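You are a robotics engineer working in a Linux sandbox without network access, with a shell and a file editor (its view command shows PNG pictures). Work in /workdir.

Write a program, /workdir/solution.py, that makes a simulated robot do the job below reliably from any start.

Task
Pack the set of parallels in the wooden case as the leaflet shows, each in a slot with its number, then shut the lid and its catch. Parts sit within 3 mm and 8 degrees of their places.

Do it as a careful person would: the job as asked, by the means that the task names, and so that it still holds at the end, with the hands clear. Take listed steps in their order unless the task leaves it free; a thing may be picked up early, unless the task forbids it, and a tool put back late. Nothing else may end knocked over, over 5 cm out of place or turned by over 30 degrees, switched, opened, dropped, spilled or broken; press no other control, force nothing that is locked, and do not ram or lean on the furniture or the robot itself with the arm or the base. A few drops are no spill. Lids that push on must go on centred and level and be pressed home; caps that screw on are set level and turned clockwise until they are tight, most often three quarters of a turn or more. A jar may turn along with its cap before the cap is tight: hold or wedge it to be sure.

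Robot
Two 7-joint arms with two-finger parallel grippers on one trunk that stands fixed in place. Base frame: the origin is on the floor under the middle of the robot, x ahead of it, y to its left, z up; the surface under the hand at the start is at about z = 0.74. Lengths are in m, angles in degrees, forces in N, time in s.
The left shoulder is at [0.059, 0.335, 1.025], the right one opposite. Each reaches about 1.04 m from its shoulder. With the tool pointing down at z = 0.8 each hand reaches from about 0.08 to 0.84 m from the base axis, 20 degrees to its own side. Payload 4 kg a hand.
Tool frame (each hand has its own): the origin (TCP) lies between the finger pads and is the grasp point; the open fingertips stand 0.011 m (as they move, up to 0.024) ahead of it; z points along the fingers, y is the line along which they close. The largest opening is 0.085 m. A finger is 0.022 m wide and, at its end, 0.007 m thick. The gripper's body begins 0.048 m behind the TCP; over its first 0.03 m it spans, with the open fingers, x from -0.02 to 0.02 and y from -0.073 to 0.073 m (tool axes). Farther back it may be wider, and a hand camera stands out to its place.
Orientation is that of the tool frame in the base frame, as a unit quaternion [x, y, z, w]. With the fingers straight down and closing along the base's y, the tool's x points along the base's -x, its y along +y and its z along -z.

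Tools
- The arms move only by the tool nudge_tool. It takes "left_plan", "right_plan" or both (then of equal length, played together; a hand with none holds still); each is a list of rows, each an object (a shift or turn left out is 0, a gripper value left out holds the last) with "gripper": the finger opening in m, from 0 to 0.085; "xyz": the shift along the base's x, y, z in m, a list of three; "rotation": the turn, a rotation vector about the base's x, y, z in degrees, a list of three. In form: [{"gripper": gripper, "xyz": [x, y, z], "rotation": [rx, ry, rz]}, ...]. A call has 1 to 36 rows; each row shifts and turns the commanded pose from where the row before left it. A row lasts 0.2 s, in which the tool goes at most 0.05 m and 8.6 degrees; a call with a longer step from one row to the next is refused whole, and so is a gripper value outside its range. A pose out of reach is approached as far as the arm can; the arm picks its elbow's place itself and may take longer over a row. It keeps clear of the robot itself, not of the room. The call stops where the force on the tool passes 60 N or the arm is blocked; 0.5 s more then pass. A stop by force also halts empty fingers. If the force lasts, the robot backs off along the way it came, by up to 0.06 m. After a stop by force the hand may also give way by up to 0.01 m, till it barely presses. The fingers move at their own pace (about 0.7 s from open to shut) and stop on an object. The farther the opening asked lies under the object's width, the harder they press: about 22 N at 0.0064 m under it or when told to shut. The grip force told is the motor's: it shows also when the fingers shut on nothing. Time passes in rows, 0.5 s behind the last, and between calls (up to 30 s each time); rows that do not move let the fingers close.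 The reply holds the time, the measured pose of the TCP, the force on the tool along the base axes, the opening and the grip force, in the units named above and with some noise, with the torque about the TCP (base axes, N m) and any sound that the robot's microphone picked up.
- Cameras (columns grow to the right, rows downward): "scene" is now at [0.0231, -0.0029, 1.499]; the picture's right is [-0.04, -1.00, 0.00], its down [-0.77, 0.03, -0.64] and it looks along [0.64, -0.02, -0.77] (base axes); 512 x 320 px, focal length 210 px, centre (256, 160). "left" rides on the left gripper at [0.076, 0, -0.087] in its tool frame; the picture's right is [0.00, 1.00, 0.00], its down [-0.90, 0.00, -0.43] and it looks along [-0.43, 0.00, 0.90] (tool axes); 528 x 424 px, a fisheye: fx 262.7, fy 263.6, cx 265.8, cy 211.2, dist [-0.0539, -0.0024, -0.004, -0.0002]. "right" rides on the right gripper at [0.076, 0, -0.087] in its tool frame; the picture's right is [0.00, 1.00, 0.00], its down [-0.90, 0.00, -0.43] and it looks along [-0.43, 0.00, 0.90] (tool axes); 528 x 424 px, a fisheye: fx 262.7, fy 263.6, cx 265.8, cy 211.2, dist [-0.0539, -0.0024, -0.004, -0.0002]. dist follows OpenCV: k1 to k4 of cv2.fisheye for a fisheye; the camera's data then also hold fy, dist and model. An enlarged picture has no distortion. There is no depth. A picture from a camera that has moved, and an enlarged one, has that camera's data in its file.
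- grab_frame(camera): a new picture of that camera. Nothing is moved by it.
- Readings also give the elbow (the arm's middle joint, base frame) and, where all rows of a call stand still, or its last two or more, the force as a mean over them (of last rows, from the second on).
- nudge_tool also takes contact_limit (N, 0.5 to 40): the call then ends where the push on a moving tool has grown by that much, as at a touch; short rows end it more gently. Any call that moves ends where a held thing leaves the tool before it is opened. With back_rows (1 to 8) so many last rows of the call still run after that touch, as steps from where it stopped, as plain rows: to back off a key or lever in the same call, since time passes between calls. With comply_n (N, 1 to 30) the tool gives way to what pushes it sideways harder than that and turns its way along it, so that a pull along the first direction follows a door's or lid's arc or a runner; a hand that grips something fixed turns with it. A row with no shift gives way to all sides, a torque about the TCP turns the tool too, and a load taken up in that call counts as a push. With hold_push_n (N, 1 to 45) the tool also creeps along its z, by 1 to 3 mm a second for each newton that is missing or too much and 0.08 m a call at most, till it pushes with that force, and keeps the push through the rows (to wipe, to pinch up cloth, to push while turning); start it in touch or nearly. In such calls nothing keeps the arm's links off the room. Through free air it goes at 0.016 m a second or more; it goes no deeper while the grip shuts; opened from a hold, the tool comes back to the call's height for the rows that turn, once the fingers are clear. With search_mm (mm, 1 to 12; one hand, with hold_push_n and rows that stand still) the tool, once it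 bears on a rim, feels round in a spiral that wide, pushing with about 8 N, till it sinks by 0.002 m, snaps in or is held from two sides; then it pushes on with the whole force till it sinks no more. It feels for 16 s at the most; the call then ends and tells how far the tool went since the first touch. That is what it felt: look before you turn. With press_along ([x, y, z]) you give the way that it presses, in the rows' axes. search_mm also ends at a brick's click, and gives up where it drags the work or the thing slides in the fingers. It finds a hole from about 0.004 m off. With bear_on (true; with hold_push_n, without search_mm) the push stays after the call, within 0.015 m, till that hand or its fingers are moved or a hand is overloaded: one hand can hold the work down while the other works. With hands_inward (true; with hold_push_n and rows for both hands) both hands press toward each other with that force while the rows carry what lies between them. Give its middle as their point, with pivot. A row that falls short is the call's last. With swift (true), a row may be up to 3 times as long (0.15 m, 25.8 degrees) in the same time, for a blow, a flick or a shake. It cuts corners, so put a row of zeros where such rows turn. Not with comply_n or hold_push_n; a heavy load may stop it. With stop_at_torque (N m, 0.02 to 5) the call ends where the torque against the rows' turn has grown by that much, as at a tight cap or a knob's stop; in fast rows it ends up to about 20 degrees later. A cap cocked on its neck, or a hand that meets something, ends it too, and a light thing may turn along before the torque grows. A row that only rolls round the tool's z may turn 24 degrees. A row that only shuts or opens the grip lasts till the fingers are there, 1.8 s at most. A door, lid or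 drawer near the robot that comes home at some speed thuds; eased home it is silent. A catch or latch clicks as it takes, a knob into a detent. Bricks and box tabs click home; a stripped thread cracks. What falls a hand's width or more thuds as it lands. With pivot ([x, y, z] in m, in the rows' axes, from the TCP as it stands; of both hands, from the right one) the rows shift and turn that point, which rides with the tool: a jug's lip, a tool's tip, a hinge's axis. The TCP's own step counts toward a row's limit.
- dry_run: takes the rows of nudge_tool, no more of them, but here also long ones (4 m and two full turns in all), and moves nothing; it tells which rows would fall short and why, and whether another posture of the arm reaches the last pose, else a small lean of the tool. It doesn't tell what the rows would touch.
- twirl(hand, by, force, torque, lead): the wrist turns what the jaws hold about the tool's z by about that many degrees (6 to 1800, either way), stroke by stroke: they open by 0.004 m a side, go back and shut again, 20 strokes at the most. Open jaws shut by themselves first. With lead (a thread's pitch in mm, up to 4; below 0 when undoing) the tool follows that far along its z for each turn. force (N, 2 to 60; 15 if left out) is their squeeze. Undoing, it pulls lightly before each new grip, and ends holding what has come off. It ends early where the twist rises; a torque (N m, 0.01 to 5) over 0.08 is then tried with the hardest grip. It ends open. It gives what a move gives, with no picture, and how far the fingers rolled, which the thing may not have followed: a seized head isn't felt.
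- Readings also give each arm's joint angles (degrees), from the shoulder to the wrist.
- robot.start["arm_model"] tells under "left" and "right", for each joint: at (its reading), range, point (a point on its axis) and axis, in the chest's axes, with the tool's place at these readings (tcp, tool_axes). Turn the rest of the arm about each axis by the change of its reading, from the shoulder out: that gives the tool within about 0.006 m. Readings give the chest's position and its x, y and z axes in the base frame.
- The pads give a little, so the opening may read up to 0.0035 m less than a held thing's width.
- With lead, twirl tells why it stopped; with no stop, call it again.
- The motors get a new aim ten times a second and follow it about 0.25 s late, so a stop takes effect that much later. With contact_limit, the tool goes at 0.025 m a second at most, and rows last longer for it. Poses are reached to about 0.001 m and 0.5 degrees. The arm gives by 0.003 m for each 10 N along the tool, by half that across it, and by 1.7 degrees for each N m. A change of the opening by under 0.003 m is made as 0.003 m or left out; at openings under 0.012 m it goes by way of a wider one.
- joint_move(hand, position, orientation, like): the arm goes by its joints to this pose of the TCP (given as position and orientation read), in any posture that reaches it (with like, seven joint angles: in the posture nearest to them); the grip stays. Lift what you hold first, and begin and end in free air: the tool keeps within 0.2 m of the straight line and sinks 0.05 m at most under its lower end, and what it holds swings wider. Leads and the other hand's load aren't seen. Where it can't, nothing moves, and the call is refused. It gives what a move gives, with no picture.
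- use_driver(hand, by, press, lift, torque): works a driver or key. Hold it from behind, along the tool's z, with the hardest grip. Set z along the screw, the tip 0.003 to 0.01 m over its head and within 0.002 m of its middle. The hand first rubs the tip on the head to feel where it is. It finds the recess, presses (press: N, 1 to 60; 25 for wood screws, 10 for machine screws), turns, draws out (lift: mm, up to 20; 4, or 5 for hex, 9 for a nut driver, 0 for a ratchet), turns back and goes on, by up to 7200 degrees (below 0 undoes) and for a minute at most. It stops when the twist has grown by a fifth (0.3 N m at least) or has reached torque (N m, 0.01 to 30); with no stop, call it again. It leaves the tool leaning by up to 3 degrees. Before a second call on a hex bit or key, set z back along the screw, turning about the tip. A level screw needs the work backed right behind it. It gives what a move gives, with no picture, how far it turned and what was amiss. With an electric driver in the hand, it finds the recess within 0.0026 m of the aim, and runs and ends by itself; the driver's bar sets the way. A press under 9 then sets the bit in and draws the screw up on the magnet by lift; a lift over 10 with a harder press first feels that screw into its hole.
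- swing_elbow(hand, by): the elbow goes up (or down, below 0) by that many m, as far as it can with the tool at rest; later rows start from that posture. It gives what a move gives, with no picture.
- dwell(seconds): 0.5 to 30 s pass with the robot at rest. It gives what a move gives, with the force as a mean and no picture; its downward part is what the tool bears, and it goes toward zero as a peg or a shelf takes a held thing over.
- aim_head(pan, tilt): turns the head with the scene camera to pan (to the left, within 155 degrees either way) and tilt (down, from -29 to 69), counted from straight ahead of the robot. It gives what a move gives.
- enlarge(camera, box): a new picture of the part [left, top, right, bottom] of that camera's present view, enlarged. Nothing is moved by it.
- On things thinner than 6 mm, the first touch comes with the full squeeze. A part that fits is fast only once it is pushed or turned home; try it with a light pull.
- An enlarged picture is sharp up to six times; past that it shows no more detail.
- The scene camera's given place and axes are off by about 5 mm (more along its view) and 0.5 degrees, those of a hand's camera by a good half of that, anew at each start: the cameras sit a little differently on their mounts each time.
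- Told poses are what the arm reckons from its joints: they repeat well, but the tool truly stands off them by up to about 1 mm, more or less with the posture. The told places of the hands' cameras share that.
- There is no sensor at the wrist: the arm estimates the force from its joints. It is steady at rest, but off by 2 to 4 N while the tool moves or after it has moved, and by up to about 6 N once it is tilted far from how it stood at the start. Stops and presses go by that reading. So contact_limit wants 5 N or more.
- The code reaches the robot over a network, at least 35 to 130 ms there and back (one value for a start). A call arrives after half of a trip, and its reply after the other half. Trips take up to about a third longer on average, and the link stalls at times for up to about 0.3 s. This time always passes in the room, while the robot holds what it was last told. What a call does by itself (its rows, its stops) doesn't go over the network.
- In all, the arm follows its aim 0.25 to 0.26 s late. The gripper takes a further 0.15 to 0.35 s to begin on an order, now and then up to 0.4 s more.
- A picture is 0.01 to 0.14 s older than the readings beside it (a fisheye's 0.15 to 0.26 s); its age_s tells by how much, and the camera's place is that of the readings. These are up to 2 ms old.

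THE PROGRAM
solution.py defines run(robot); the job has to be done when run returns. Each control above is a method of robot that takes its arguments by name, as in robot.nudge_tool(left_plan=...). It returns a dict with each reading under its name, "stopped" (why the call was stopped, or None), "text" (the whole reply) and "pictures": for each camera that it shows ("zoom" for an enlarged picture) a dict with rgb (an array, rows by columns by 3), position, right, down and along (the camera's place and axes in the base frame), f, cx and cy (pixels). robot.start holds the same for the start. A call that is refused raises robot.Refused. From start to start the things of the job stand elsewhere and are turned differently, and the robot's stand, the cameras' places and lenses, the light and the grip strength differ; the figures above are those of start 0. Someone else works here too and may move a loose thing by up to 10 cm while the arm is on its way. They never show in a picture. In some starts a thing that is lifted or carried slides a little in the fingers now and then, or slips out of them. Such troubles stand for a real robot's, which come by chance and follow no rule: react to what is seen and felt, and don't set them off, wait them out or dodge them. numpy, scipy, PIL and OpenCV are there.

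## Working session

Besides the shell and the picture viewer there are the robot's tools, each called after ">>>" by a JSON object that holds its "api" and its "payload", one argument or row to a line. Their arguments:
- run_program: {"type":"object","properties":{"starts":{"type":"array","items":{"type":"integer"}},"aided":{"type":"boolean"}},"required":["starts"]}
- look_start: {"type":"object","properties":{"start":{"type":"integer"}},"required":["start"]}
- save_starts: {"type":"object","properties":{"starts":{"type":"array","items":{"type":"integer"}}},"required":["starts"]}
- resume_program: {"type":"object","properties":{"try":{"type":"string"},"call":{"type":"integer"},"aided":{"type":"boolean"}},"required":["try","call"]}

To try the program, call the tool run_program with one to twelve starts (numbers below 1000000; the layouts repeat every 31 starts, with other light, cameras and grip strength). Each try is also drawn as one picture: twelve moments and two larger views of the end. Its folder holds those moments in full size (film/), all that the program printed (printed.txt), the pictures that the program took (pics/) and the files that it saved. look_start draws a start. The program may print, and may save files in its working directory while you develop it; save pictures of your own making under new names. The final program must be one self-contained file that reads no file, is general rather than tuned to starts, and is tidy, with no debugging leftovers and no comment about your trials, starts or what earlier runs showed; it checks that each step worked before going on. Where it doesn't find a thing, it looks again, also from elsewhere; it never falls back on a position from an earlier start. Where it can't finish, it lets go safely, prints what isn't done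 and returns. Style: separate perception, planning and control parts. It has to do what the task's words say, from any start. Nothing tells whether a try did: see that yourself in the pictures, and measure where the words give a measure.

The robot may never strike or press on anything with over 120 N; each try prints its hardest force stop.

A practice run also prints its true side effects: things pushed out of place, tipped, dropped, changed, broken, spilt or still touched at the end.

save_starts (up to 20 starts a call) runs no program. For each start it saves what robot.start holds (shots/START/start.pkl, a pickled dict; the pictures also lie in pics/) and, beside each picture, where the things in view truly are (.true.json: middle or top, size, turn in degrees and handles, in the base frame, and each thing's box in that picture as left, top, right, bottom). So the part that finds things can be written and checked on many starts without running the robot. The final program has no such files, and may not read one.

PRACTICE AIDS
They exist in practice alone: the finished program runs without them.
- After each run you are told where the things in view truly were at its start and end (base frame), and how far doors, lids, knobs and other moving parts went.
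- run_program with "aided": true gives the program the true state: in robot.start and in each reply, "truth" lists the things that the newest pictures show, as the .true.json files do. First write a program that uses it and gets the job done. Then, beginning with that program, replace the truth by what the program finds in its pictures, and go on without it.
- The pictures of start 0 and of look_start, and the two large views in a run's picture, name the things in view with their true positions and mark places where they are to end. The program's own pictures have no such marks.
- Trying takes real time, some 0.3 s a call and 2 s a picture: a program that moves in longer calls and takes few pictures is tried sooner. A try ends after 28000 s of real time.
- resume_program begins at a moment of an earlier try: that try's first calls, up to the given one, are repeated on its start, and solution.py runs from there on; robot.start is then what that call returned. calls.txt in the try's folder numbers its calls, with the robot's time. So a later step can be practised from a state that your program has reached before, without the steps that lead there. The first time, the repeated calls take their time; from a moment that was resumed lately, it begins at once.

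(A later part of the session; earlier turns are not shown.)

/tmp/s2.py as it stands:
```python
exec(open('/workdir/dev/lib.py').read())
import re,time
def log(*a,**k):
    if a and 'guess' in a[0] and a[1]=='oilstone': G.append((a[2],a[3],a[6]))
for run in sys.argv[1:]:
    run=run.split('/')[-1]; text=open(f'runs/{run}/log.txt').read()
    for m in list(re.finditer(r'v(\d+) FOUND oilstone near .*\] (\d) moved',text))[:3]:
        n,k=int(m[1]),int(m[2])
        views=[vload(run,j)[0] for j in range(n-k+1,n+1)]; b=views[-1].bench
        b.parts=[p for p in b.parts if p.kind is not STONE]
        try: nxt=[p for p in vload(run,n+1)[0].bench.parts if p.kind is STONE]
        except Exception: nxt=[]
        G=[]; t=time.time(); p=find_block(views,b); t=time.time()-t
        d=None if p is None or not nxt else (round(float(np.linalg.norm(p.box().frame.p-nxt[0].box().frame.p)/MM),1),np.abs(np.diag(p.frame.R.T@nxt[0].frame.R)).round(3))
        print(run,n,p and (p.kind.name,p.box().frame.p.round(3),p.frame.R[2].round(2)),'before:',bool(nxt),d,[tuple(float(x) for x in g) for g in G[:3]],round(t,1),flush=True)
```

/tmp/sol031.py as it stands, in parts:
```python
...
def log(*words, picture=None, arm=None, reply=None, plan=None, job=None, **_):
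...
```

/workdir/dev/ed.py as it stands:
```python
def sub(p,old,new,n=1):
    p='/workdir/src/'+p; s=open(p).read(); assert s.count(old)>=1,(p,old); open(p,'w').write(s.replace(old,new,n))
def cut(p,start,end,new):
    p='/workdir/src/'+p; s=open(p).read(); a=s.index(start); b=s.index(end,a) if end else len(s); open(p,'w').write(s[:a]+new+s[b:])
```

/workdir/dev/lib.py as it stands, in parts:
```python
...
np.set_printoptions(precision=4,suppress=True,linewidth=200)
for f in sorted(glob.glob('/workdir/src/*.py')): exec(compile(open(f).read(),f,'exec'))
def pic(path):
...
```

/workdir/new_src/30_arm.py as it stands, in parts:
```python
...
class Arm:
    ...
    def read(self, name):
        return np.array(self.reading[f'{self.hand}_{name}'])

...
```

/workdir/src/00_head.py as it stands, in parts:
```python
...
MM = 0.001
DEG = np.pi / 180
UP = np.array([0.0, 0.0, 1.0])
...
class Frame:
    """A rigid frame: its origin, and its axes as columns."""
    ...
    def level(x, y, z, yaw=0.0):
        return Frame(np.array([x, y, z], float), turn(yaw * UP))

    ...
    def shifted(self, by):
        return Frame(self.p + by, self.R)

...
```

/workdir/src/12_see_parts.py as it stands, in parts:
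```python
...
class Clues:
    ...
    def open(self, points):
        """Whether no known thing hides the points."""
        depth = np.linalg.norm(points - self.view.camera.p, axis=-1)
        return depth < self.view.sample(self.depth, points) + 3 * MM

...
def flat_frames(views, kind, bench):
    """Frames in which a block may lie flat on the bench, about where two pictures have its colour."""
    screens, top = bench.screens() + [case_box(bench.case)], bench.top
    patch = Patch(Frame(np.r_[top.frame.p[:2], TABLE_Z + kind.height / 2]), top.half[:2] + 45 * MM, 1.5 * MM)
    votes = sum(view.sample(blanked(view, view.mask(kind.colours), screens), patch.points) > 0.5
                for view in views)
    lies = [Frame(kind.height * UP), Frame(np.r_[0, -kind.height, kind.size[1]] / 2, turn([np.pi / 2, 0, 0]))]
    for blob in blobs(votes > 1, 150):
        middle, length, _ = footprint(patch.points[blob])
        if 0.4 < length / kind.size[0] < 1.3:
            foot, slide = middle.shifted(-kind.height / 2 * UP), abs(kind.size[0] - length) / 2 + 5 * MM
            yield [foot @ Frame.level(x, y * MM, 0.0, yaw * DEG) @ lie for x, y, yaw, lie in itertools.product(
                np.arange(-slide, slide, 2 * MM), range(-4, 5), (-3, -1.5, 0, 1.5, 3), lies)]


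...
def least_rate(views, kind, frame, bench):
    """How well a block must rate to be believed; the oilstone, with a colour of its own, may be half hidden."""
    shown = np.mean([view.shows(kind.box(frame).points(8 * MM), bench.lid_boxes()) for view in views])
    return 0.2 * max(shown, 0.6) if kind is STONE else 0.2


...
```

```bash
cd /workdir && grep -n "oilstone" runs/042_start322/log.txt | head -40; cat runs/042_start322/printed.txt | head -40
```

```text
5:  63.3 v009 SPOTS oilstone [([0.645, -0.337], 749), ([0.523, 0.186], 88), ([0.63, -0.335], 1130), ([0.655, -0.338], 115), ([0.623, -0.334], 450), ([0.502, 0.181], 86), ([0.633, -0.339], 814), ([0.628, -0.338], 1350)]
6:  83.7 v013   guess oilstone 0.45 0.43 [ 0.633 -0.338  0.75 ] [-0.  0.  1.] 0.8 True
7:  83.7 v013   guess oilstone 0.4 0.43 [ 0.633 -0.338  0.75 ] [-0. -0.  1.] 0.8 True
8:  83.7 v013   guess oilstone 0.36 0.43 [ 0.633 -0.338  0.75 ] [0. 0. 1.] 0.85 True
9:  83.7 v013   guess oilstone 0.31 0.43 [ 0.633 -0.338  0.75 ] [0. 0. 1.] 0.81 True
10:  83.7 v013   guess oilstone 0.29 0.43 [ 0.632 -0.338  0.75 ] [-0.  0. -1.] 0.87 True
11:  83.7 v013   guess oilstone 0.19 0.38 [ 0.633 -0.338  0.75 ] [ 0. -0.  1.] 0.89 True
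12:  83.7 v013 FOUND oilstone near [ 0.6283 -0.3379] 4 moved []
34: 174.9 v026 TAKE oilstone right [0.8, -0.2, 0.1, -0.0, 0.0, -0.1] 0.55 cost 0.72 grip [0.0, 0.0, 13.4]
37: 184.6 v026 TROUBLE the oilstone slipped out of the fingers
50: 202.2 v030   guess oilstone 0.23 0.18 [ 0.601 -0.275  0.763] [0. 1. 0.] 0.83 True
51: 202.2 v030   guess oilstone 0.19 0.16 [ 0.601 -0.275  0.763] [-0.  1. -0.] 0.82 True
52: 202.2 v030   guess oilstone 0.16 0.18 [ 0.601 -0.274  0.763] [-0.  1.  0.] 0.83 True
53: 202.2 v030   guess oilstone 0.14 0.22 [ 0.601 -0.275  0.761] [ 0.  1. -0.] 0.87 True
54: 202.2 v030   guess oilstone 0.13 0.22 [ 0.601 -0.275  0.761] [-0.  1.  0.] 0.86 True
55: 202.2 v030   guess oilstone 0.09 0.17 [ 0.601 -0.275  0.763] [-0.  1. -0.] 0.83 True
56: 202.2 v030 FOUND oilstone near [ 0.6101 -0.2234] 4 moved ['38', '42']
57: 240.9 v034   guess oilstone 0.34 0.23 [ 0.601 -0.275  0.761] [-0.  1.  0.] 0.89 True
58: 240.9 v034   guess oilstone 0.3 0.2 [ 0.601 -0.275  0.763] [0. 1. 0.] 0.86 True
59: 240.9 v034   guess oilstone 0.29 0.19 [ 0.601 -0.275  0.763] [-0.  1.  0.] 0.85 True
60: 240.9 v034   guess oilstone 0.27 0.2 [ 0.601 -0.275  0.762] [0.04 1.   0.05] 0.84 True
61: 240.9 v034   guess oilstone 0.25 0.17 [ 0.6   -0.275  0.76 ] [-0.    0.99 -0.16] 0.91 True
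62: 240.9 v034   guess oilstone 0.25 0.18 [ 0.601 -0.275  0.76 ] [-0.06  1.   -0.06] 0.93 True
63: 240.9 v034 FOUND oilstone near [ 0.6007 -0.2748] 4 moved []
64: 254.0 v035 TAKE oilstone right [0.6, 0.9, 0.3, -0.0, 0.1, -0.0] 0.61 cost 5.73 grip [-37.0, 13.8, -10.0]
66: 275.9 v036 TAKE oilstone left [1.7, 0.1, -0.9, -0.0, 2.2, 0.6] 0.57 cost 0.96 grip [11.2, 0.0, 13.4]
Trouble: the oilstone slipped out of the fingers.
Trouble: the 34 mm parallel slipped out of the fingers.
Trouble: the 18 mm parallel slipped out of the fingers.
```

```bash
cd /workdir && export OMP_NUM_THREADS=1 && sed "s#/workdir/src/#/workdir/old_src_047/#" dev/lib.py > /tmp/lib_old.py && sed "s#/workdir/dev/lib.py#/tmp/lib_old.py#; s/G\[:3\]/G[:6]/" /tmp/s2.py > /tmp/s2_old.py && sed "s/G\[:3\]/G[:6]/" /tmp/s2.py > /tmp/s2_new.py && (python3 /tmp/s2_old.py runs/042_start322 > /tmp/o.txt 2>&1 & python3 /tmp/s2_new.py runs/042_start322 > /tmp/n.txt 2>&1; wait); echo old; cat /tmp/o.txt; echo new; cat /tmp/n.txt
```

```text
old
042_start322 13 ('oilstone', array([ 0.633, -0.338,  0.75 ]), array([0., 0., 1.])) before: True (0.0, array([1., 1., 1.])) [(0.45, 0.43, 0.8), (0.4, 0.43, 0.8), (0.36, 0.43, 0.85), (0.31, 0.43, 0.81), (0.29, 0.43, 0.87), (0.19, 0.38, 0.89)] 4.9
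042_start322 30 None before: True None [(0.15, 0.16, 0.85), (0.12, 0.08, 0.81), (0.1, 0.08, 0.81), (0.1, 0.15, 0.82), (0.07, 0.14, 0.87), (0.04, 0.05, 0.0)] 5.7
042_start322 34 None before: True None [(0.2, 0.2, 0.86), (0.19, 0.19, 0.85), (0.17, 0.2, 0.84), (0.15, 0.17, 0.91), (0.15, 0.18, 0.93), (0.13, 0.17, 0.94)] 5.2
new
042_start322 13 ('oilstone', array([ 0.633, -0.338,  0.75 ]), array([0., 0., 1.])) before: True (0.0, array([1., 1., 1.])) [(0.45, 0.43, 0.8), (0.42, 0.43, 0.81), (0.4, 0.43, 0.8), (0.36, 0.43, 0.85), (0.31, 0.43, 0.81), (0.29, 0.43, 0.87)] 5.2
042_start322 30 None before: True None [(0.15, 0.16, 0.85), (0.12, 0.08, 0.81), (0.1, 0.08, 0.81), (0.1, 0.15, 0.82), (0.07, 0.14, 0.87), (0.04, 0.05, 0.0)] 5.8
042_start322 34 None before: True None [(0.2, 0.2, 0.86), (0.19, 0.19, 0.85), (0.17, 0.2, 0.84), (0.15, 0.17, 0.91), (0.15, 0.18, 0.93), (0.13, 0.17, 0.94)] 5.4
```

```bash
cd /workdir && python3 - <<'E'
import re,glob
for f in sorted(glob.glob('runs/0[34]*/log.txt')):
    t=open(f).read()
    g={}
    for m in re.finditer(r'v(\d+)\s+guess oilstone (\S+) (\S+) (\[.*?\]) (\[.*?\]) (\S+)',t):
        g.setdefault(int(m[1]),[]).append((float(m[3]),float(m[6]),m[4],m[5]))
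    for v,l in g.items():
        l=[x for x in l if x[1]>0.25]
        if not l: continue
        b=max(l)
        if 0.12<b[0]<=0.22:
            later=[max(x for x in ll if x[1]>0.25) for vv,ll in g.items() if vv>v and any(x[1]>0.25 and x[0]>0.2 for x in ll)][:1]
            print(f.split('/')[1],v,b,'->',later)
E
```

```text
031_start82 12 (0.22, 0.64, '[ 0.596 -0.138  0.75 ]', '[-0. -0.  1.]') -> []
042_start322 30 (0.22, 0.87, '[ 0.601 -0.275  0.761]', '[ 0.  1. -0.]') -> [(0.23, 0.89, '[ 0.601 -0.275  0.761]', '[-0.  1.  0.]')]
046_start330 15 (0.22, 0.67, '[ 0.596 -0.139  0.75 ]', '[0. 0. 1.]') -> []
049_start113 14 (0.2, 0.58, '[ 0.595 -0.138  0.75 ]', '[0. 0. 1.]') -> []
049_start206 14 (0.22, 0.57, '[ 0.597 -0.139  0.75 ]', '[0. 0. 1.]') -> []
```

```bash
cd /workdir && export OMP_NUM_THREADS=1 && sed -i 's/return 0.2 \* max(shown, 0.6) if kind is STONE else 0.2/return 0.17 * max(shown, 0.7) if kind is STONE else 0.2/' src/12_see_parts.py && python3 dev/final.py && cp final/solution.py solution.py && cp final/solution.py final/solution_050.py && md5sum solution.py && wc solution.py && awk 'length>112' solution.py | wc -l && grep -n "log(" solution.py; python3 -c "import solution" && python3 /tmp/s2_new.py runs/049_start113 runs/046_start330
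```

```text
2849 lines
LONG 970 111 yield [foot @ Frame.level(x, y * MM, 0.0, yaw * DEG) @ lie f
LONG 1041 112 """How well a block must rate to be believed; the oilstone, 
unused __call__
unused __matmul__
9f669713e60a577f1b3667e64eb2ab9c  solution.py
  2848  17676 142027 solution.py
0
276:    rgb = np.log(np.asarray(rgb, np.float32) + 12)
359:        rgb = cv2.GaussianBlur(np.log(self.rgb.astype(np.float32) + 25), (0, 0), 1.1)
397:    return np.log(rgb.mean(axis=-1) + 12.0).astype(np.float32)
500:    light, warmth = brightness(rgb), np.log((rgb[..., 0] + 12) / (rgb[..., 2] + 12))
049_start113 14 ('oilstone', array([ 0.594, -0.138,  0.75 ]), array([-0.,  0.,  1.])) before: False None [(0.2, 0.2, 0.59), (0.19, 0.2, 0.58), (0.08, 0.08, 0.24), (0.03, 0.03, 0.1)] 3.1
046_start330 15 ('oilstone', array([ 0.596, -0.139,  0.75 ]), array([ 0., -0.,  1.])) before: True (0.1, array([1., 1., 1.])) [(0.2, 0.22, 0.67), (0.19, 0.22, 0.67), (0.1, 0.19, 0.68)] 3.9
```

```bash
cd /workdir && export OMP_NUM_THREADS=1 && sed -n 1,40p dev/final.py && python3 - <<'E'
exec(open('dev/ed.py').read())
sub('12_see_parts.py','''    """How well a block must rate to be believed; the oilstone, with a colour of its own, may be half hidden."""''','''    """How well a block must rate to be believed; the oilstone, with its own colour, may be half hidden."""''')
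sub('12_see_parts.py','''            foot, slide = middle.shifted(-kind.height / 2 * UP), abs(kind.size[0] - length) / 2 + 5 * MM
            yield [foot @ Frame.level(x, y * MM, 0.0, yaw * DEG) @ lie for x, y, yaw, lie in itertools.product(
                np.arange(-slide, slide, 2 * MM), range(-4, 5), (-3, -1.5, 0, 1.5, 3), lies)]''','''            foot, slide = middle.shifted(-kind.height / 2 * UP), abs(kind.size[0] - length) / 2 + 5 * MM
            ways = itertools.product(np.arange(-slide, slide, 2 * MM), range(-4, 5), (-3, -1.5, 0, 1.5, 3))
            yield [foot @ Frame.level(x, y * MM, 0.0, yaw * DEG) @ lie for x, y, yaw in ways for lie in lies]''')
E
```

```text
# final.py: joins src/*.py without the log(...) statements into final/solution.py and checks it
import ast,glob,os,re,sys
src=''.join(open(f).read() for f in sorted(glob.glob('/workdir/src/*.py')))
t=ast.parse(src); drop=set()
for n in ast.walk(t):
    if isinstance(n,ast.Expr) and isinstance(n.value,ast.Call) and getattr(n.value.func,'id',None)=='log':
        drop|=set(range(n.lineno,n.end_lineno+1))
out='\n'.join(l for i,l in enumerate(src.split('\n'),1) if i not in drop).rstrip('\n')+'\n'
os.makedirs('/workdir/final',exist_ok=True); open('/workdir/final/solution.py','w').write(out)
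t=ast.parse(out); L=out.split('\n'); print(len(L),'lines')
LIMIT=int(sys.argv[1]) if len(sys.argv)>1 else 110
for i,l in enumerate(L,1):
    if len(l)>LIMIT: print('LONG',i,len(l),l.strip()[:60])
    if l!=l.rstrip(): print('TRAIL',i)
if re.search(r'\blog\(|\bshow\(',re.sub(r'np\.log\(','',out)): print('LOG LEFT')
for f in ast.walk(t):
    if isinstance(f,ast.FunctionDef):
        st={n.id for n in ast.walk(f) if isinstance(n,ast.Name) and isinstance(n.ctx,ast.Store)}|{a.arg for a in f.args.args}
        ld={n.id for n in ast.walk(f) if isinstance(n,ast.Name) and isinstance(n.ctx,ast.Load)}
        if st-ld-{'_','self'}: print('UNUSED',f.name,st-ld-{'_','self'})
names={n.name for n in ast.walk(t) if isinstance(n,(ast.FunctionDef,ast.ClassDef))}|{n.id for s in t.body if isinstance(s,ast.Assign) for n in ast.walk(s) if isinstance(n,ast.Name) and isinstance(n.ctx,ast.Store)}|{(a.asname or a.name) for n in t.body if isinstance(n,(ast.Import,ast.ImportFrom)) for a in n.names}
for name in sorted(names):
    if len(re.findall(r'\b'+name+r'\b',out))<2: print('unused',name)
```

```bash
cd /workdir && export OMP_NUM_THREADS=1 && python3 dev/final.py && cp final/solution.py solution.py && cp final/solution.py final/solution_050.py && md5sum solution.py && python3 -c "import solution" && python3 /tmp/s2_new.py runs/049_start113 runs/046_start330 && sed -n 955,975p solution.py
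```

```text
2849 lines
unused __call__
unused __matmul__
f0a670591f2abb2d62a800497116fa5c  solution.py
049_start113 14 ('oilstone', array([ 0.594, -0.138,  0.75 ]), array([-0.,  0.,  1.])) before: False None [(0.2, 0.2, 0.59), (0.19, 0.2, 0.58), (0.08, 0.08, 0.24), (0.03, 0.03, 0.1)] 2.8
046_start330 15 ('oilstone', array([ 0.596, -0.139,  0.75 ]), array([ 0., -0.,  1.])) before: True (0.1, array([1., 1., 1.])) [(0.2, 0.22, 0.67), (0.19, 0.22, 0.67), (0.1, 0.19, 0.68)] 3.6
    return [part.frame.turned(roll * DEG * part.frame.R[:, 0], foot).shifted(slide * MM * part.frame.R[:, 0])
            for roll in np.arange(-24, 24.1, 1.5) for slide in range(-20, 21, 4)]


def flat_frames(views, kind, bench):
    """Frames in which a block may lie flat on the bench, about where two pictures have its colour."""
    screens, top = bench.screens() + [case_box(bench.case)], bench.top
    patch = Patch(Frame(np.r_[top.frame.p[:2], TABLE_Z + kind.height / 2]), top.half[:2] + 45 * MM, 1.5 * MM)
    votes = sum(view.sample(blanked(view, view.mask(kind.colours), screens), patch.points) > 0.5
                for view in views)
    lies = [Frame(kind.height * UP), Frame(np.r_[0, -kind.height, kind.size[1]] / 2, turn([np.pi / 2, 0, 0]))]
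    for blob in blobs(votes > 1, 150):
        middle, length, _ = footprint(patch.points[blob])
        if 0.4 < length / kind.size[0] < 1.3:
            foot, slide = middle.shifted(-kind.height / 2 * UP), abs(kind.size[0] - length) / 2 + 5 * MM
            ways = itertools.product(np.arange(-slide, slide, 2 * MM), range(-4, 5), (-3, -1.5, 0, 1.5, 3))
            yield [foot @ Frame.level(x, y * MM, 0.0, yaw * DEG) @ lie for x, y, yaw in ways for lie in lies]


def bottle_guesses(views, near, screens):
    """Frames in which the pictures may show the oil bottle, by its red cap and amber body."""
```

>>> {"api": "run_program", "payload": {
  "starts": [363,364,365,366,367,368,369,370,371,372,373,392]
}}

```text
start 363: the program ran to its end; ended at 834 s after 422 calls; force stops 0; side effects: none; picture: runs/050_start363/film.png
truly, at the start (base frame, m): wooden case middle [0.694, -0.005, 0.754], turned 87.0 degrees; steel parallel middle [0.486, 0.295, 0.76], turned -90.0 degrees; steel parallel middle [0.518, 0.295, 0.756], turned -90.0 degrees; steel parallel middle [0.55, 0.295, 0.766], turned -90.0 degrees; steel parallel middle [0.582, 0.295, 0.758], turned -90.0 degrees; steel parallel middle [0.614, 0.295, 0.764], turned -90.0 degrees; steel parallel middle [0.646, 0.295, 0.77], turned -90.0 degrees; steel parallel middle [0.678, 0.295, 0.762], turned -90.0 degrees; steel parallel middle [0.71, 0.295, 0.768], turned -90.0 degrees; steel parallel middle [0.486, -0.245, 0.758], turned -90.0 degrees; steel parallel middle [0.518, -0.245, 0.762], turned -90.0 degrees; steel parallel middle [0.55, -0.245, 0.756], turned -90.0 degrees; steel parallel middle [0.582, -0.245, 0.768], turned -90.0 degrees; steel parallel middle [0.614, -0.245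, 0.76], turned -90.0 degrees; steel parallel middle [0.646, -0.245, 0.766], turned -90.0 degrees; steel parallel middle [0.678, -0.245, 0.77], turned -90.0 degrees
truly, at the end (base frame, m): wooden case middle [0.593, -0.005, 0.754], turned 87.0 degrees; steel parallel middle [0.627, 0.068, 0.773], turned -93.0 degrees; steel parallel middle [0.671, 0.065, 0.769], turned -93.0 degrees; steel parallel middle [0.554, -0.078, 0.779], turned -93.0 degrees; steel parallel middle [0.649, 0.066, 0.771], turned -93.0 degrees; steel parallel middle [0.583, 0.069, 0.777], turned -93.0 degrees; steel parallel middle [0.51, -0.075, 0.783], turned -93.0 degrees; steel parallel middle [0.605, 0.068, 0.775], turned -93.0 degrees; steel parallel middle [0.532, -0.077, 0.781], turned -93.0 degrees; steel parallel middle [0.598, -0.078, 0.775], turned -93.0 degrees; steel parallel middle [0.664, -0.081, 0.769], turned -93.0 degrees; steel parallel middle [0.539, 0.073, 0.781], turned -93.0 degrees; steel parallel middle [0.62, -0.079, 0.773], turned -93.0 degrees; steel parallel middle [0.561, 0.071, 0.779], turned -93.0 degrees; steel parallel middle [0.515, 0.074, 0.783], turned -93.0 degrees; steel parallel middle [0.576, -0.077, 0.777], turned -93.0 degrees

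start 364: the program ran to its end; ended at 836 s after 398 calls; force stops 0; side effects: none; picture: runs/050_start364/film.png
truly, at the start (base frame, m): wooden case middle [0.602, -0.006, 0.754], turned 27.0 degrees; steel parallel middle [0.486, 0.295, 0.76], turned -90.0 degrees; steel parallel middle [0.518, 0.295, 0.756], turned -90.0 degrees; steel parallel middle [0.55, 0.295, 0.766], turned -90.0 degrees; steel parallel middle [0.582, 0.295, 0.758], turned -90.0 degrees; steel parallel middle [0.614, 0.295, 0.764], turned -90.0 degrees; steel parallel middle [0.646, 0.295, 0.77], turned -90.0 degrees; steel parallel middle [0.678, 0.295, 0.762], turned -90.0 degrees; steel parallel middle [0.71, 0.295, 0.768], turned -90.0 degrees; steel parallel middle [0.486, -0.245, 0.758], turned -90.0 degrees; steel parallel middle [0.518, -0.245, 0.762], turned -90.0 degrees; steel parallel middle [0.55, -0.245, 0.756], turned -90.0 degrees; steel parallel middle [0.582, -0.245, 0.768], turned -90.0 degrees; steel parallel middle [0.614, -0.245, 0.76], turned -90.0 degrees; steel parallel middle [0.646, -0.245, 0.766], turned -90.0 degrees; steel parallel middle [0.678, -0.245, 0.77], turned -90.0 degrees
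truly, at the end (base frame, m): wooden case middle [0.602, -0.006, 0.754], turned 27.0 degrees; steel parallel middle [0.55, -0.066, 0.773], turned 27.0 degrees; steel parallel middle [0.57, -0.105, 0.769], turned 27.0 degrees; steel parallel middle [0.652, 0.06, 0.779], turned 27.0 degrees; steel parallel middle [0.633, 0.099, 0.783], turned -153.0 degrees; steel parallel middle [0.672, 0.021, 0.775], turned -153.0 degrees; steel parallel middle [0.642, 0.079, 0.781], turned 27.0 degrees; steel parallel middle [0.54, -0.046, 0.775], turned -153.0 degrees; steel parallel middle [0.702, -0.038, 0.769], turned -153.0 degrees; steel parallel middle [0.511, 0.012, 0.781], turned -153.0 degrees; steel parallel middle [0.682, 0.001, 0.773], turned -153.0 degrees; steel parallel middle [0.521, -0.007, 0.779], turned -153.0 degrees; steel parallel middle [0.501, 0.032, 0.783], turned -153.0 degrees; steel parallel middle [0.53, -0.027, 0.777], turned -153.0 degrees; oil phial middle [0.578, 0.042, 0.782], turned -68.0 degrees; deburring stone middle [0.613, -0.028, 0.77], turned -153.0 degrees

start 365: the program ran to its end; ended at 829 s after 400 calls; force stops 0; side effects: none; picture: runs/050_start365/film.png
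truly, at the start (base frame, m): wooden case middle [0.692, -0.034, 0.754], turned -22.0 degrees; steel parallel middle [0.536, 0.245, 0.76], turned -90.0 degrees; steel parallel middle [0.568, 0.245, 0.756], turned -90.0 degrees; steel parallel middle [0.6, 0.245, 0.766], turned -90.0 degrees; steel parallel middle [0.632, 0.245, 0.758], turned -90.0 degrees; steel parallel middle [0.664, 0.245, 0.764], turned -90.0 degrees; steel parallel middle [0.696, 0.245, 0.77], turned -90.0 degrees; steel parallel middle [0.728, 0.245, 0.762], turned -90.0 degrees; steel parallel middle [0.76, 0.245, 0.768], turned -90.0 degrees; steel parallel middle [0.536, -0.295, 0.758], turned -90.0 degrees; steel parallel middle [0.568, -0.295, 0.762], turned -90.0 degrees; steel parallel middle [0.6, -0.295, 0.756], turned -90.0 degrees; steel parallel middle [0.632, -0.295, 0.768], turned -90.0 degrees; steel parallel middle [0.664, -0.295, 0.76], turned -90.0 degrees; steel parallel middle [0.696, -0.295, 0.766], turned -90.0 degrees; steel parallel middle [0.728, -0.295, 0.77], turned -90.0 degrees
truly, at the end (base frame, m): wooden case middle [0.692, -0.034, 0.754], turned -22.0 degrees; steel parallel middle [0.613, -0.036, 0.773], turned -22.0 degrees; steel parallel middle [0.597, -0.077, 0.769], turned -22.0 degrees; steel parallel middle [0.79, 0.012, 0.783], turned -22.0 degrees; steel parallel middle [0.621, -0.016, 0.775], turned 158.0 degrees; steel parallel middle [0.781, -0.008, 0.781], turned -22.0 degrees; steel parallel middle [0.742, -0.111, 0.771], turned 158.0 degrees; steel parallel middle [0.757, -0.069, 0.775], turned 158.0 degrees; steel parallel middle [0.734, -0.131, 0.769], turned 158.0 degrees; steel parallel middle [0.645, 0.046, 0.781], turned 158.0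 degrees; steel parallel middle [0.749, -0.09, 0.773], turned 158.0 degrees; steel parallel middle [0.637, 0.026, 0.779], turned 158.0 degrees; steel parallel middle [0.653, 0.066, 0.783], turned 158.0 degrees; steel parallel middle [0.767, -0.049, 0.777], turned 158.0 degrees; oil phial middle [0.713, 0.016, 0.782], turned 118.0 degrees; deburring stone middle [0.682, -0.059, 0.77], turned 158.0 degrees

start 366: the program ran to its end; ended at 953 s after 468 calls; force stops 0; side effects: none; picture: runs/050_start366/film.png
truly, at the start (base frame, m): wooden case middle [0.778, -0.002, 0.754], turned 127.0 degrees; steel parallel middle [0.486, 0.295, 0.76], turned -90.0 degrees; steel parallel middle [0.518, 0.295, 0.756], turned -90.0 degrees; steel parallel middle [0.55, 0.295, 0.766], turned -90.0 degrees; steel parallel middle [0.582, 0.295, 0.758], turned -90.0 degrees; steel parallel middle [0.614, 0.295, 0.764], turned -90.0 degrees; steel parallel middle [0.646, 0.295, 0.77], turned -90.0 degrees; steel parallel middle [0.678, 0.295, 0.762], turned -90.0 degrees; steel parallel middle [0.71, 0.295, 0.768], turned -90.0 degrees; steel parallel middle [0.486, -0.245, 0.758], turned -90.0 degrees; steel parallel middle [0.518, -0.245, 0.762], turned -90.0 degrees; steel parallel middle [0.55, -0.245, 0.756], turned -90.0 degrees; steel parallel middle [0.582, -0.245, 0.768], turned -90.0 degrees; steel parallel middle [0.614, -0.245, 0.76], turned -90.0 degrees; steel parallel middle [0.646, -0.245, 0.766], turned -90.0 degrees; steel parallel middle [0.678, -0.245, 0.77], turned -90.0 degrees
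truly, at the end (base frame, m): wooden case middle [0.575, 0.016, 0.754], turned 127.0 degrees; steel parallel middle [0.502, 0.053, 0.779], turned -52.0 degrees; steel parallel middle [0.572, 0.106, 0.771], turned -53.0 degrees; steel parallel middle [0.52, 0.066, 0.777], turned -53.0 degrees; steel parallel middle [0.557, -0.091, 0.783], turned -52.0 degrees; steel parallel middle [0.537, 0.08, 0.775], turned -53.0 degrees; steel parallel middle [0.485, 0.04, 0.781], turned -53.0 degrees; steel parallel middle [0.627, -0.038, 0.775], turned -53.0 degrees; oil phial middle [0.533, -0.017, 0.782], turned 4.0 degrees; deburring stone middle [0.595, 0.031, 0.77], turned 127.0 degrees; light module middle [0.513, -0.5, 0.761], turned -90.0 degrees; light module middle [0.513, -0.59, 0.761], turned -90.0 degrees; light module middle [0.608, -0.5, 0.761], turned -90.0 degrees; light module middle [0.608, -0.59, 0.761], turned -90.0 degrees; terminal housing middle [0.513, -0.68, 0.761], turned -90.0 degrees; guide bar middle [0.603, 0.609, 0.746], turned 0.0 degrees

start 367: the program ran to its end; ended at 859 s after 413 calls; force stops 0; side effects: none; picture: runs/050_start367/film.png
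truly, at the start (base frame, m): wooden case middle [0.495, -0.036, 0.754], turned 89.0 degrees; steel parallel middle [0.386, 0.195, 0.76], turned -90.0 degrees; steel parallel middle [0.418, 0.195, 0.756], turned -90.0 degrees; steel parallel middle [0.45, 0.195, 0.766], turned -90.0 degrees; steel parallel middle [0.482, 0.195, 0.758], turned -90.0 degrees; steel parallel middle [0.514, 0.195, 0.764], turned -90.0 degrees; steel parallel middle [0.546, 0.195, 0.77], turned -90.0 degrees; steel parallel middle [0.578, 0.195, 0.762], turned -90.0 degrees; steel parallel middle [0.61, 0.195, 0.768], turned -90.0 degrees; steel parallel middle [0.386, -0.345, 0.758], turned -90.0 degrees; steel parallel middle [0.418, -0.345, 0.762], turned -90.0 degrees; steel parallel middle [0.45, -0.345, 0.756], turned -90.0 degrees; steel parallel middle [0.482, -0.345, 0.768], turned -90.0 degrees; steel parallel middle [0.514, -0.345, 0.76], turned -90.0 degrees; steel parallel middle [0.546, -0.345, 0.766], turned -90.0 degrees; steel parallel middle [0.578, -0.345, 0.77], turned -90.0 degrees
truly, at the end (base frame, m): wooden case middle [0.495, -0.036, 0.754], turned 89.0 degrees; steel parallel middle [0.524, -0.111, 0.773], turned 89.0 degrees; steel parallel middle [0.546, -0.112, 0.771], turned -91.0 degrees; steel parallel middle [0.48, -0.111, 0.777], turned -91.0 degrees; steel parallel middle [0.414, -0.109, 0.783], turned -91.0 degrees; steel parallel middle [0.502, -0.111, 0.775], turned -91.0 degrees; steel parallel middle [0.436, -0.11, 0.781], turned -91.0 degrees; steel parallel middle [0.549, 0.038, 0.771], turned -91.0 degrees; steel parallel middle [0.504, 0.039, 0.775], turned 89.0 degrees; steel parallel middle [0.57, 0.037, 0.769], turned 89.0 degrees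; steel parallel middle [0.439, 0.039, 0.781], turned 89.0 degrees; steel parallel middle [0.527, 0.038, 0.773], turned 89.0 degrees; steel parallel middle [0.461, 0.039, 0.779], turned 89.0 degrees; steel parallel middle [0.417, 0.04, 0.783], turned 89.0 degrees; steel parallel middle [0.483, 0.039, 0.777], turned 89.0 degrees; deburring stone middle [0.521, -0.037, 0.77], turned 89.0 degrees

start 368: the program ran to its end; ended at 879 s after 400 calls; force stops 0; side effects: none; picture: runs/050_start368/film.png
truly, at the start (base frame, m): wooden case middle [0.653, 0.096, 0.754], turned 160.0 degrees; steel parallel middle [0.486, 0.345, 0.76], turned -90.0 degrees; steel parallel middle [0.518, 0.345, 0.756], turned -90.0 degrees; steel parallel middle [0.55, 0.345, 0.766], turned -90.0 degrees; steel parallel middle [0.582, 0.345, 0.758], turned -90.0 degrees; steel parallel middle [0.614, 0.345, 0.764], turned -90.0 degrees; steel parallel middle [0.646, 0.345, 0.77], turned -90.0 degrees; steel parallel middle [0.678, 0.345, 0.762], turned -90.0 degrees; steel parallel middle [0.71, 0.345, 0.768], turned -90.0 degrees; steel parallel middle [0.486, -0.195, 0.758], turned -90.0 degrees; steel parallel middle [0.518, -0.195, 0.762], turned -90.0 degrees; steel parallel middle [0.55, -0.195, 0.756], turned -90.0 degrees; steel parallel middle [0.582, -0.195, 0.768], turned -90.0 degrees; steel parallel middle [0.614, -0.195, 0.76], turned -90.0 degrees; steel parallel middle [0.646, -0.195, 0.766], turned -90.0 degrees; steel parallel middle [0.678, -0.195, 0.77], turned -90.0 degrees
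truly, at the end (base frame, m): wooden case middle [0.653, 0.096, 0.754], turned 160.0 degrees; steel parallel middle [0.734, 0.099, 0.773], turned 160.0 degrees; steel parallel middle [0.749, 0.14, 0.769], turned 160.0 degrees; steel parallel middle [0.711, 0.037, 0.779], turned 160.0 degrees; steel parallel middle [0.603, 0.171, 0.771], turned 160.0 degrees; steel parallel middle [0.719, 0.057, 0.777], turned 160.0 degrees; steel parallel middle [0.696, -0.004, 0.783], turned 160.0 degrees; steel parallel middle [0.726, 0.078, 0.775], turned 160.0 degrees; steel parallel middle [0.704, 0.016, 0.781], turned 160.0 degrees; steel parallel middle [0.742, 0.12, 0.771], turned -20.0 degrees; steel parallel middle [0.587, 0.129, 0.775], turned 160.0 degrees; steel parallel middle [0.61, 0.191, 0.769], turned -20.0 degrees; steel parallel middle [0.565, 0.067, 0.781], turned 160.0 degrees; steel parallel middle [0.595, 0.15, 0.773], turned 160.0 degrees; steel parallel middle [0.572, 0.088, 0.779], turned -20.0 degrees; steel parallel middle [0.557, 0.047, 0.783], turned -20.0 degrees

start 369: the program ran to its end; ended at 865 s after 404 calls; force stops 0; side effects: none; picture: runs/050_start369/film.png
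truly, at the start (base frame, m): wooden case middle [0.577, -0.047, 0.754], turned -8.0 degrees; steel parallel middle [0.486, 0.195, 0.76], turned -90.0 degrees; steel parallel middle [0.518, 0.195, 0.756], turned -90.0 degrees; steel parallel middle [0.55, 0.195, 0.766], turned -90.0 degrees; steel parallel middle [0.582, 0.195, 0.758], turned -90.0 degrees; steel parallel middle [0.614, 0.195, 0.764], turned -90.0 degrees; steel parallel middle [0.646, 0.195, 0.77], turned -90.0 degrees; steel parallel middle [0.678, 0.195, 0.762], turned -90.0 degrees; steel parallel middle [0.71, 0.195, 0.768], turned -90.0 degrees; steel parallel middle [0.486, -0.345, 0.758], turned -90.0 degrees; steel parallel middle [0.518, -0.345, 0.762], turned -90.0 degrees; steel parallel middle [0.55, -0.345, 0.756], turned -90.0 degrees; steel parallel middle [0.582, -0.345, 0.768], turned -90.0 degrees; steel parallel middle [0.614, -0.345, 0.76], turned -90.0 degrees; steel parallel middle [0.646, -0.345, 0.766], turned -90.0 degrees; steel parallel middle [0.678, -0.345, 0.77], turned -90.0 degrees
truly, at the end (base frame, m): wooden case middle [0.577, -0.047, 0.754], turned -8.0 degrees; steel parallel middle [0.5, -0.067, 0.773], turned 172.0 degrees; steel parallel middle [0.495, -0.111, 0.769], turned 172.0 degrees; steel parallel middle [0.509, -0.002, 0.779], turned 172.0 degrees; steel parallel middle [0.498, -0.089, 0.771], turned 172.0 degrees; steel parallel middle [0.506, -0.024, 0.777], turned 172.0 degrees; steel parallel middle [0.515, 0.042, 0.783], turned 172.0 degrees; steel parallel middle [0.503, -0.046, 0.775], turned 172.0 degrees; steel parallel middle [0.512, 0.02, 0.781], turned 172.0 degrees; steel parallel middle [0.644, -0.109, 0.771], turned -8.0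 degrees; steel parallel middle [0.65, -0.066, 0.775], turned -8.0 degrees; steel parallel middle [0.641, -0.131, 0.769], turned -8.0 degrees; steel parallel middle [0.657, 0.0, 0.781], turned -8.0 degrees; steel parallel middle [0.647, -0.087, 0.773], turned -7.0 degrees; steel parallel middle [0.656, -0.022, 0.779], turned -8.0 degrees; steel parallel middle [0.662, 0.022, 0.783], turned -8.0 degrees

start 370: the program ran to its end; ended at 861 s after 426 calls; force stops 0; side effects: none; picture: runs/050_start370/film.png
truly, at the start (base frame, m): wooden case middle [0.667, -0.006, 0.754], turned 126.0 degrees; steel parallel middle [0.486, 0.295, 0.76], turned -90.0 degrees; steel parallel middle [0.518, 0.295, 0.756], turned -90.0 degrees; steel parallel middle [0.55, 0.295, 0.766], turned -90.0 degrees; steel parallel middle [0.582, 0.295, 0.758], turned -90.0 degrees; steel parallel middle [0.614, 0.295, 0.764], turned -90.0 degrees; steel parallel middle [0.646, 0.295, 0.77], turned -90.0 degrees; steel parallel middle [0.678, 0.295, 0.762], turned -90.0 degrees; steel parallel middle [0.71, 0.295, 0.768], turned -90.0 degrees; steel parallel middle [0.486, -0.245, 0.758], turned -90.0 degrees; steel parallel middle [0.518, -0.245, 0.762], turned -90.0 degrees; steel parallel middle [0.55, -0.245, 0.756], turned -90.0 degrees; steel parallel middle [0.582, -0.245, 0.768], turned -90.0 degrees; steel parallel middle [0.614, -0.245, 0.76], turned -90.0 degrees; steel parallel middle [0.646, -0.245, 0.766], turned -90.0 degrees; steel parallel middle [0.678, -0.245, 0.77], turned -90.0 degrees
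truly, at the end (base frame, m): wooden case middle [0.594, 0.019, 0.754], turned 127.0 degrees; steel parallel middle [0.574, 0.096, 0.773], turned -53.0 degrees; steel parallel middle [0.698, 0.004, 0.769], turned -53.0 degrees; steel parallel middle [0.521, 0.056, 0.779], turned -53.0 degrees; steel parallel middle [0.592, 0.109, 0.771], turned -53.0 degrees; steel parallel middle [0.539, 0.069, 0.777], turned -53.0 degrees; steel parallel middle [0.575, -0.088, 0.783], turned -53.0 degrees; steel parallel middle [0.557, 0.083, 0.775], turned -53.0 degrees; steel parallel middle [0.504, 0.043, 0.781], turned -53.0 degrees; steel parallel middle [0.61, -0.062, 0.779], turned 127.0 degrees; steel parallel middle [0.485, 0.031, 0.783], turned -53.0 degrees; steel parallel middle [0.628, -0.049, 0.777], turned 127.0 degrees; oil phial middle [0.551, -0.014, 0.782], turned -75.0 degrees; deburring stone middle [0.615, 0.034, 0.77], turned 127.0 degrees; light module middle [0.513, -0.5, 0.761], turned -90.0 degrees; light module middle [0.513, -0.59, 0.761], turned -90.0 degrees

start 371: the program ran to its end; ended at 876 s after 453 calls; force stops 0; side effects: none; picture: runs/050_start371/film.png
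truly, at the start (base frame, m): wooden case middle [0.663, -0.046, 0.754], turned 81.0 degrees; steel parallel middle [0.536, 0.245, 0.76], turned -90.0 degrees; steel parallel middle [0.568, 0.245, 0.756], turned -90.0 degrees; steel parallel middle [0.6, 0.245, 0.766], turned -90.0 degrees; steel parallel middle [0.632, 0.245, 0.758], turned -90.0 degrees; steel parallel middle [0.664, 0.245, 0.764], turned -90.0 degrees; steel parallel middle [0.696, 0.245, 0.77], turned -90.0 degrees; steel parallel middle [0.728, 0.245, 0.762], turned -90.0 degrees; steel parallel middle [0.76, 0.245, 0.768], turned -90.0 degrees; steel parallel middle [0.536, -0.295, 0.758], turned -90.0 degrees; steel parallel middle [0.568, -0.295, 0.762], turned -90.0 degrees; steel parallel middle [0.6, -0.295, 0.756], turned -90.0 degrees; steel parallel middle [0.632, -0.295, 0.768], turned -90.0 degrees; steel parallel middle [0.664, -0.295, 0.76], turned -90.0 degrees; steel parallel middle [0.696, -0.295, 0.766], turned -90.0 degrees; steel parallel middle [0.728, -0.295, 0.77], turned -90.0 degrees
truly, at the end (base frame, m): wooden case middle [0.613, -0.045, 0.754], turned 81.0 degrees; steel parallel middle [0.655, 0.022, 0.773], turned -99.0 degrees; steel parallel middle [0.699, 0.015, 0.769], turned -99.0 degrees; steel parallel middle [0.59, 0.033, 0.779], turned -99.0 degrees; steel parallel middle [0.677, 0.018, 0.771], turned -99.0 degrees; steel parallel middle [0.612, 0.029, 0.777], turned -99.0 degrees; steel parallel middle [0.523, -0.106, 0.783], turned -99.0 degrees; steel parallel middle [0.634, 0.026, 0.775], turned -99.0 degrees; steel parallel middle [0.545, -0.109, 0.781], turned -99.0 degrees; steel parallel middle [0.653, -0.126, 0.771], turned -99.0 degrees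; steel parallel middle [0.61, -0.119, 0.775], turned -99.0 degrees; steel parallel middle [0.675, -0.13, 0.769], turned -99.0 degrees; steel parallel middle [0.569, 0.038, 0.781], turned -99.0 degrees; steel parallel middle [0.632, -0.122, 0.773], turned -99.0 degrees; steel parallel middle [0.566, -0.112, 0.779], turned -99.0 degrees; steel parallel middle [0.547, 0.042, 0.783], turned -100.0 degrees
Trouble: the 42 mm parallel does not sit right in its place.
Trouble: the 30 mm parallel does not sit right in its place.

start 372: the program ran to its end; ended at 918 s after 412 calls; force stops 0; side effects: none; picture: runs/050_start372/film.png
truly, at the start (base frame, m): wooden case middle [0.636, 0.026, 0.754], turned -177.0 degrees; steel parallel middle [0.536, 0.295, 0.76], turned -90.0 degrees; steel parallel middle [0.568, 0.295, 0.756], turned -90.0 degrees; steel parallel middle [0.6, 0.295, 0.766], turned -90.0 degrees; steel parallel middle [0.632, 0.295, 0.758], turned -90.0 degrees; steel parallel middle [0.664, 0.295, 0.764], turned -90.0 degrees; steel parallel middle [0.696, 0.295, 0.77], turned -90.0 degrees; steel parallel middle [0.728, 0.295, 0.762], turned -90.0 degrees; steel parallel middle [0.76, 0.295, 0.768], turned -90.0 degrees; steel parallel middle [0.536, -0.245, 0.758], turned -90.0 degrees; steel parallel middle [0.568, -0.245, 0.762], turned -90.0 degrees; steel parallel middle [0.6, -0.245, 0.756], turned -90.0 degrees; steel parallel middle [0.632, -0.245, 0.768], turned -90.0 degrees; steel parallel middle [0.664, -0.245, 0.76], turned -90.0 degrees; steel parallel middle [0.696, -0.245, 0.766], turned -90.0 degrees; steel parallel middle [0.728, -0.245, 0.77], turned -90.0 degrees
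truly, at the end (base frame, m): wooden case middle [0.636, 0.026, 0.754], turned -177.0 degrees; steel parallel middle [0.71, 0.06, 0.773], turned 3.0 degrees; steel parallel middle [0.708, 0.104, 0.769], turned 3.0 degrees; steel parallel middle [0.565, -0.013, 0.779], turned 3.0 degrees; steel parallel middle [0.709, 0.082, 0.771], turned 3.0 degrees; steel parallel middle [0.564, 0.009, 0.777], turned 3.0 degrees; steel parallel middle [0.567, -0.057, 0.783], turned 3.0 degrees; steel parallel middle [0.711, 0.038, 0.775], turned 2.0 degrees; steel parallel middle [0.712, -0.029, 0.781], turned 2.0 degrees; oil phial middle [0.64, -0.029, 0.782], turned 150.0 degrees; deburring stone middle [0.636, 0.052, 0.77], turned 3.0 degrees; light module middle [0.563, -0.5, 0.761], turned -90.0 degrees; light module middle [0.563, -0.59, 0.761], turned -90.0 degrees; light module middle [0.658, -0.5, 0.761], turned -90.0 degrees; terminal housing middle [0.563, -0.68, 0.761], turned -90.0 degrees; light module middle [0.658, -0.59, 0.761], turned -90.0 degrees
Trouble: the oilstone had to be pushed.

start 373: the program ran to its end; ended at 819 s after 425 calls; force stops 0; side effects: none; picture: runs/050_start373/film.png
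truly, at the start (base frame, m): wooden case middle [0.679, -0.017, 0.754], turned 82.0 degrees; steel parallel middle [0.536, 0.245, 0.76], turned -90.0 degrees; steel parallel middle [0.568, 0.245, 0.756], turned -90.0 degrees; steel parallel middle [0.6, 0.245, 0.766], turned -90.0 degrees; steel parallel middle [0.632, 0.245, 0.758], turned -90.0 degrees; steel parallel middle [0.664, 0.245, 0.764], turned -90.0 degrees; steel parallel middle [0.696, 0.245, 0.77], turned -90.0 degrees; steel parallel middle [0.728, 0.245, 0.762], turned -90.0 degrees; steel parallel middle [0.76, 0.245, 0.768], turned -90.0 degrees; steel parallel middle [0.536, -0.295, 0.758], turned -90.0 degrees; steel parallel middle [0.568, -0.295, 0.762], turned -90.0 degrees; steel parallel middle [0.6, -0.295, 0.756], turned -90.0 degrees; steel parallel middle [0.632, -0.295, 0.768], turned -90.0 degrees; steel parallel middle [0.664, -0.295, 0.76], turned -90.0 degrees; steel parallel middle [0.696, -0.295, 0.766], turned -90.0 degrees; steel parallel middle [0.728, -0.295, 0.77], turned -90.0 degrees
truly, at the end (base frame, m): wooden case middle [0.607, -0.017, 0.754], turned 82.0 degrees; steel parallel middle [0.647, 0.052, 0.773], turned -98.0 degrees; steel parallel middle [0.691, 0.046, 0.769], turned -98.0 degrees; steel parallel middle [0.561, -0.086, 0.779], turned -98.0 degrees; steel parallel middle [0.669, 0.048, 0.771], turned -98.0 degrees; steel parallel middle [0.604, 0.058, 0.777], turned -98.0 degrees; steel parallel middle [0.517, -0.079, 0.783], turned -98.0 degrees; steel parallel middle [0.626, 0.055, 0.775], turned -98.0 degrees; steel parallel middle [0.539, -0.083, 0.781], turned -98.0 degrees; steel parallel middle [0.648, -0.097, 0.771], turned -98.0 degrees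; steel parallel middle [0.605, -0.09, 0.775], turned -98.0 degrees; steel parallel middle [0.67, -0.1, 0.769], turned -98.0 degrees; steel parallel middle [0.56, 0.066, 0.781], turned -98.0 degrees; steel parallel middle [0.626, -0.093, 0.773], turned -98.0 degrees; steel parallel middle [0.582, 0.062, 0.779], turned -98.0 degrees; steel parallel middle [0.539, 0.069, 0.783], turned -98.0 degrees

start 392: the program ran to its end; ended at 878 s after 413 calls; force stops 0; side effects: none; picture: runs/050_start392/film.png
truly, at the start (base frame, m): wooden case middle [0.68, 0.027, 0.754], turned 178.0 degrees; steel parallel middle [0.486, 0.245, 0.76], turned -90.0 degrees; steel parallel middle [0.518, 0.245, 0.756], turned -90.0 degrees; steel parallel middle [0.55, 0.245, 0.766], turned -90.0 degrees; steel parallel middle [0.582, 0.245, 0.758], turned -90.0 degrees; steel parallel middle [0.614, 0.245, 0.764], turned -90.0 degrees; steel parallel middle [0.646, 0.245, 0.77], turned -90.0 degrees; steel parallel middle [0.678, 0.245, 0.762], turned -90.0 degrees; steel parallel middle [0.71, 0.245, 0.768], turned -90.0 degrees; steel parallel middle [0.486, -0.295, 0.758], turned -90.0 degrees; steel parallel middle [0.518, -0.295, 0.762], turned -90.0 degrees; steel parallel middle [0.55, -0.295, 0.756], turned -90.0 degrees; steel parallel middle [0.582, -0.295, 0.768], turned -90.0 degrees; steel parallel middle [0.614, -0.295, 0.76], turned -90.0 degrees; steel parallel middle [0.646, -0.295, 0.766], turned -90.0 degrees; steel parallel middle [0.678, -0.295, 0.77], turned -90.0 degrees
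truly, at the end (base frame, m): wooden case middle [0.681, 0.027, 0.754], turned 178.0 degrees; steel parallel middle [0.755, 0.055, 0.773], turned -2.0 degrees; steel parallel middle [0.758, 0.098, 0.769], turned -2.0 degrees; steel parallel middle [0.606, -0.006, 0.779], turned -2.0 degrees; steel parallel middle [0.756, 0.077, 0.771], turned -2.0 degrees; steel parallel middle [0.755, 0.011, 0.777], turned -2.0 degrees; steel parallel middle [0.605, -0.05, 0.783], turned -2.0 degrees; steel parallel middle [0.754, 0.032, 0.775], turned -2.0 degrees; steel parallel middle [0.605, -0.028, 0.781], turned -2.0 degrees; steel parallel middle [0.609, 0.082, 0.771], turned 178.0 degrees; steel parallel middle [0.608, 0.038, 0.775], turned 178.0 degrees; steel parallel middle [0.61, 0.104, 0.769], turned 178.0 degrees; steel parallel middle [0.753, -0.034, 0.781], turned 178.0 degrees; steel parallel middle [0.608, 0.06, 0.773], turned 178.0 degrees; steel parallel middle [0.607, 0.016, 0.777], turned 178.0 degrees; oil phial middle [0.679, -0.028, 0.782], turned -1.0 degrees
```

```bash
cd /workdir && cat dev/chk.py; ls runs/050_start363 runs/050_start363/film; cat runs/050_start363/printed.txt | head; for s in 363 364 365 366 367 368 369 370 371 372 373 392; do echo "== $s"; cat runs/050_start$s/printed.txt; done
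```

```text
# chk.py: stdin lines "name cx cy yaw  x y z  x y z ..." (mm) -> residuals of the plates in the case frame
import sys,numpy as np
from scipy.optimize import least_squares
for l in sys.stdin:
    w=l.split()
    if not w: continue
    v=np.array(w[1:],float); c=v[:3]; P=v[3:].reshape(-1,3); size=np.round((P[:,2]-760)*2)
    def res(x):
        a=np.radians(x[2]); q=(P[:,:2]-x[:2])@np.array([[np.cos(a),-np.sin(a)],[np.sin(a),np.cos(a)]])
        return q-np.c_[np.sign(q[:,0])*73.9,(size-32)/4*22+2.6]
    x=least_squares(lambda x:np.r_[(res(x)[size<36]).ravel(),(x-c)*[1,1,1]],c).x
    r=res(x); o=np.argsort(-size)
    print(w[0],(x-c).round(1),' '.join(f'{size[k]:.0f}:{r[k,0]:.1f},{r[k,1]:.1f}' for k in o if size[k]>36 or np.hypot(*r[k])>1.5))
runs/050_start363:
calls.txt
film
film.png
pics
printed.txt
solution.py

runs/050_start363/film:
00_0s.png
01_33s.png
02_65s.png
03_114s.png
04_164s.png
05_208s.png
06_291s.png
07_364s.png
08_451s.png
09_557s.png
10_689s.png
11_834s.png
== 363
== 364
== 365
== 366
== 367
== 368
== 369
== 370
== 371
Trouble: the 42 mm parallel does not sit right in its place.
Trouble: the 30 mm parallel does not sit right in its place.
== 372
Trouble: the oilstone had to be pushed.
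== 373
== 392
```

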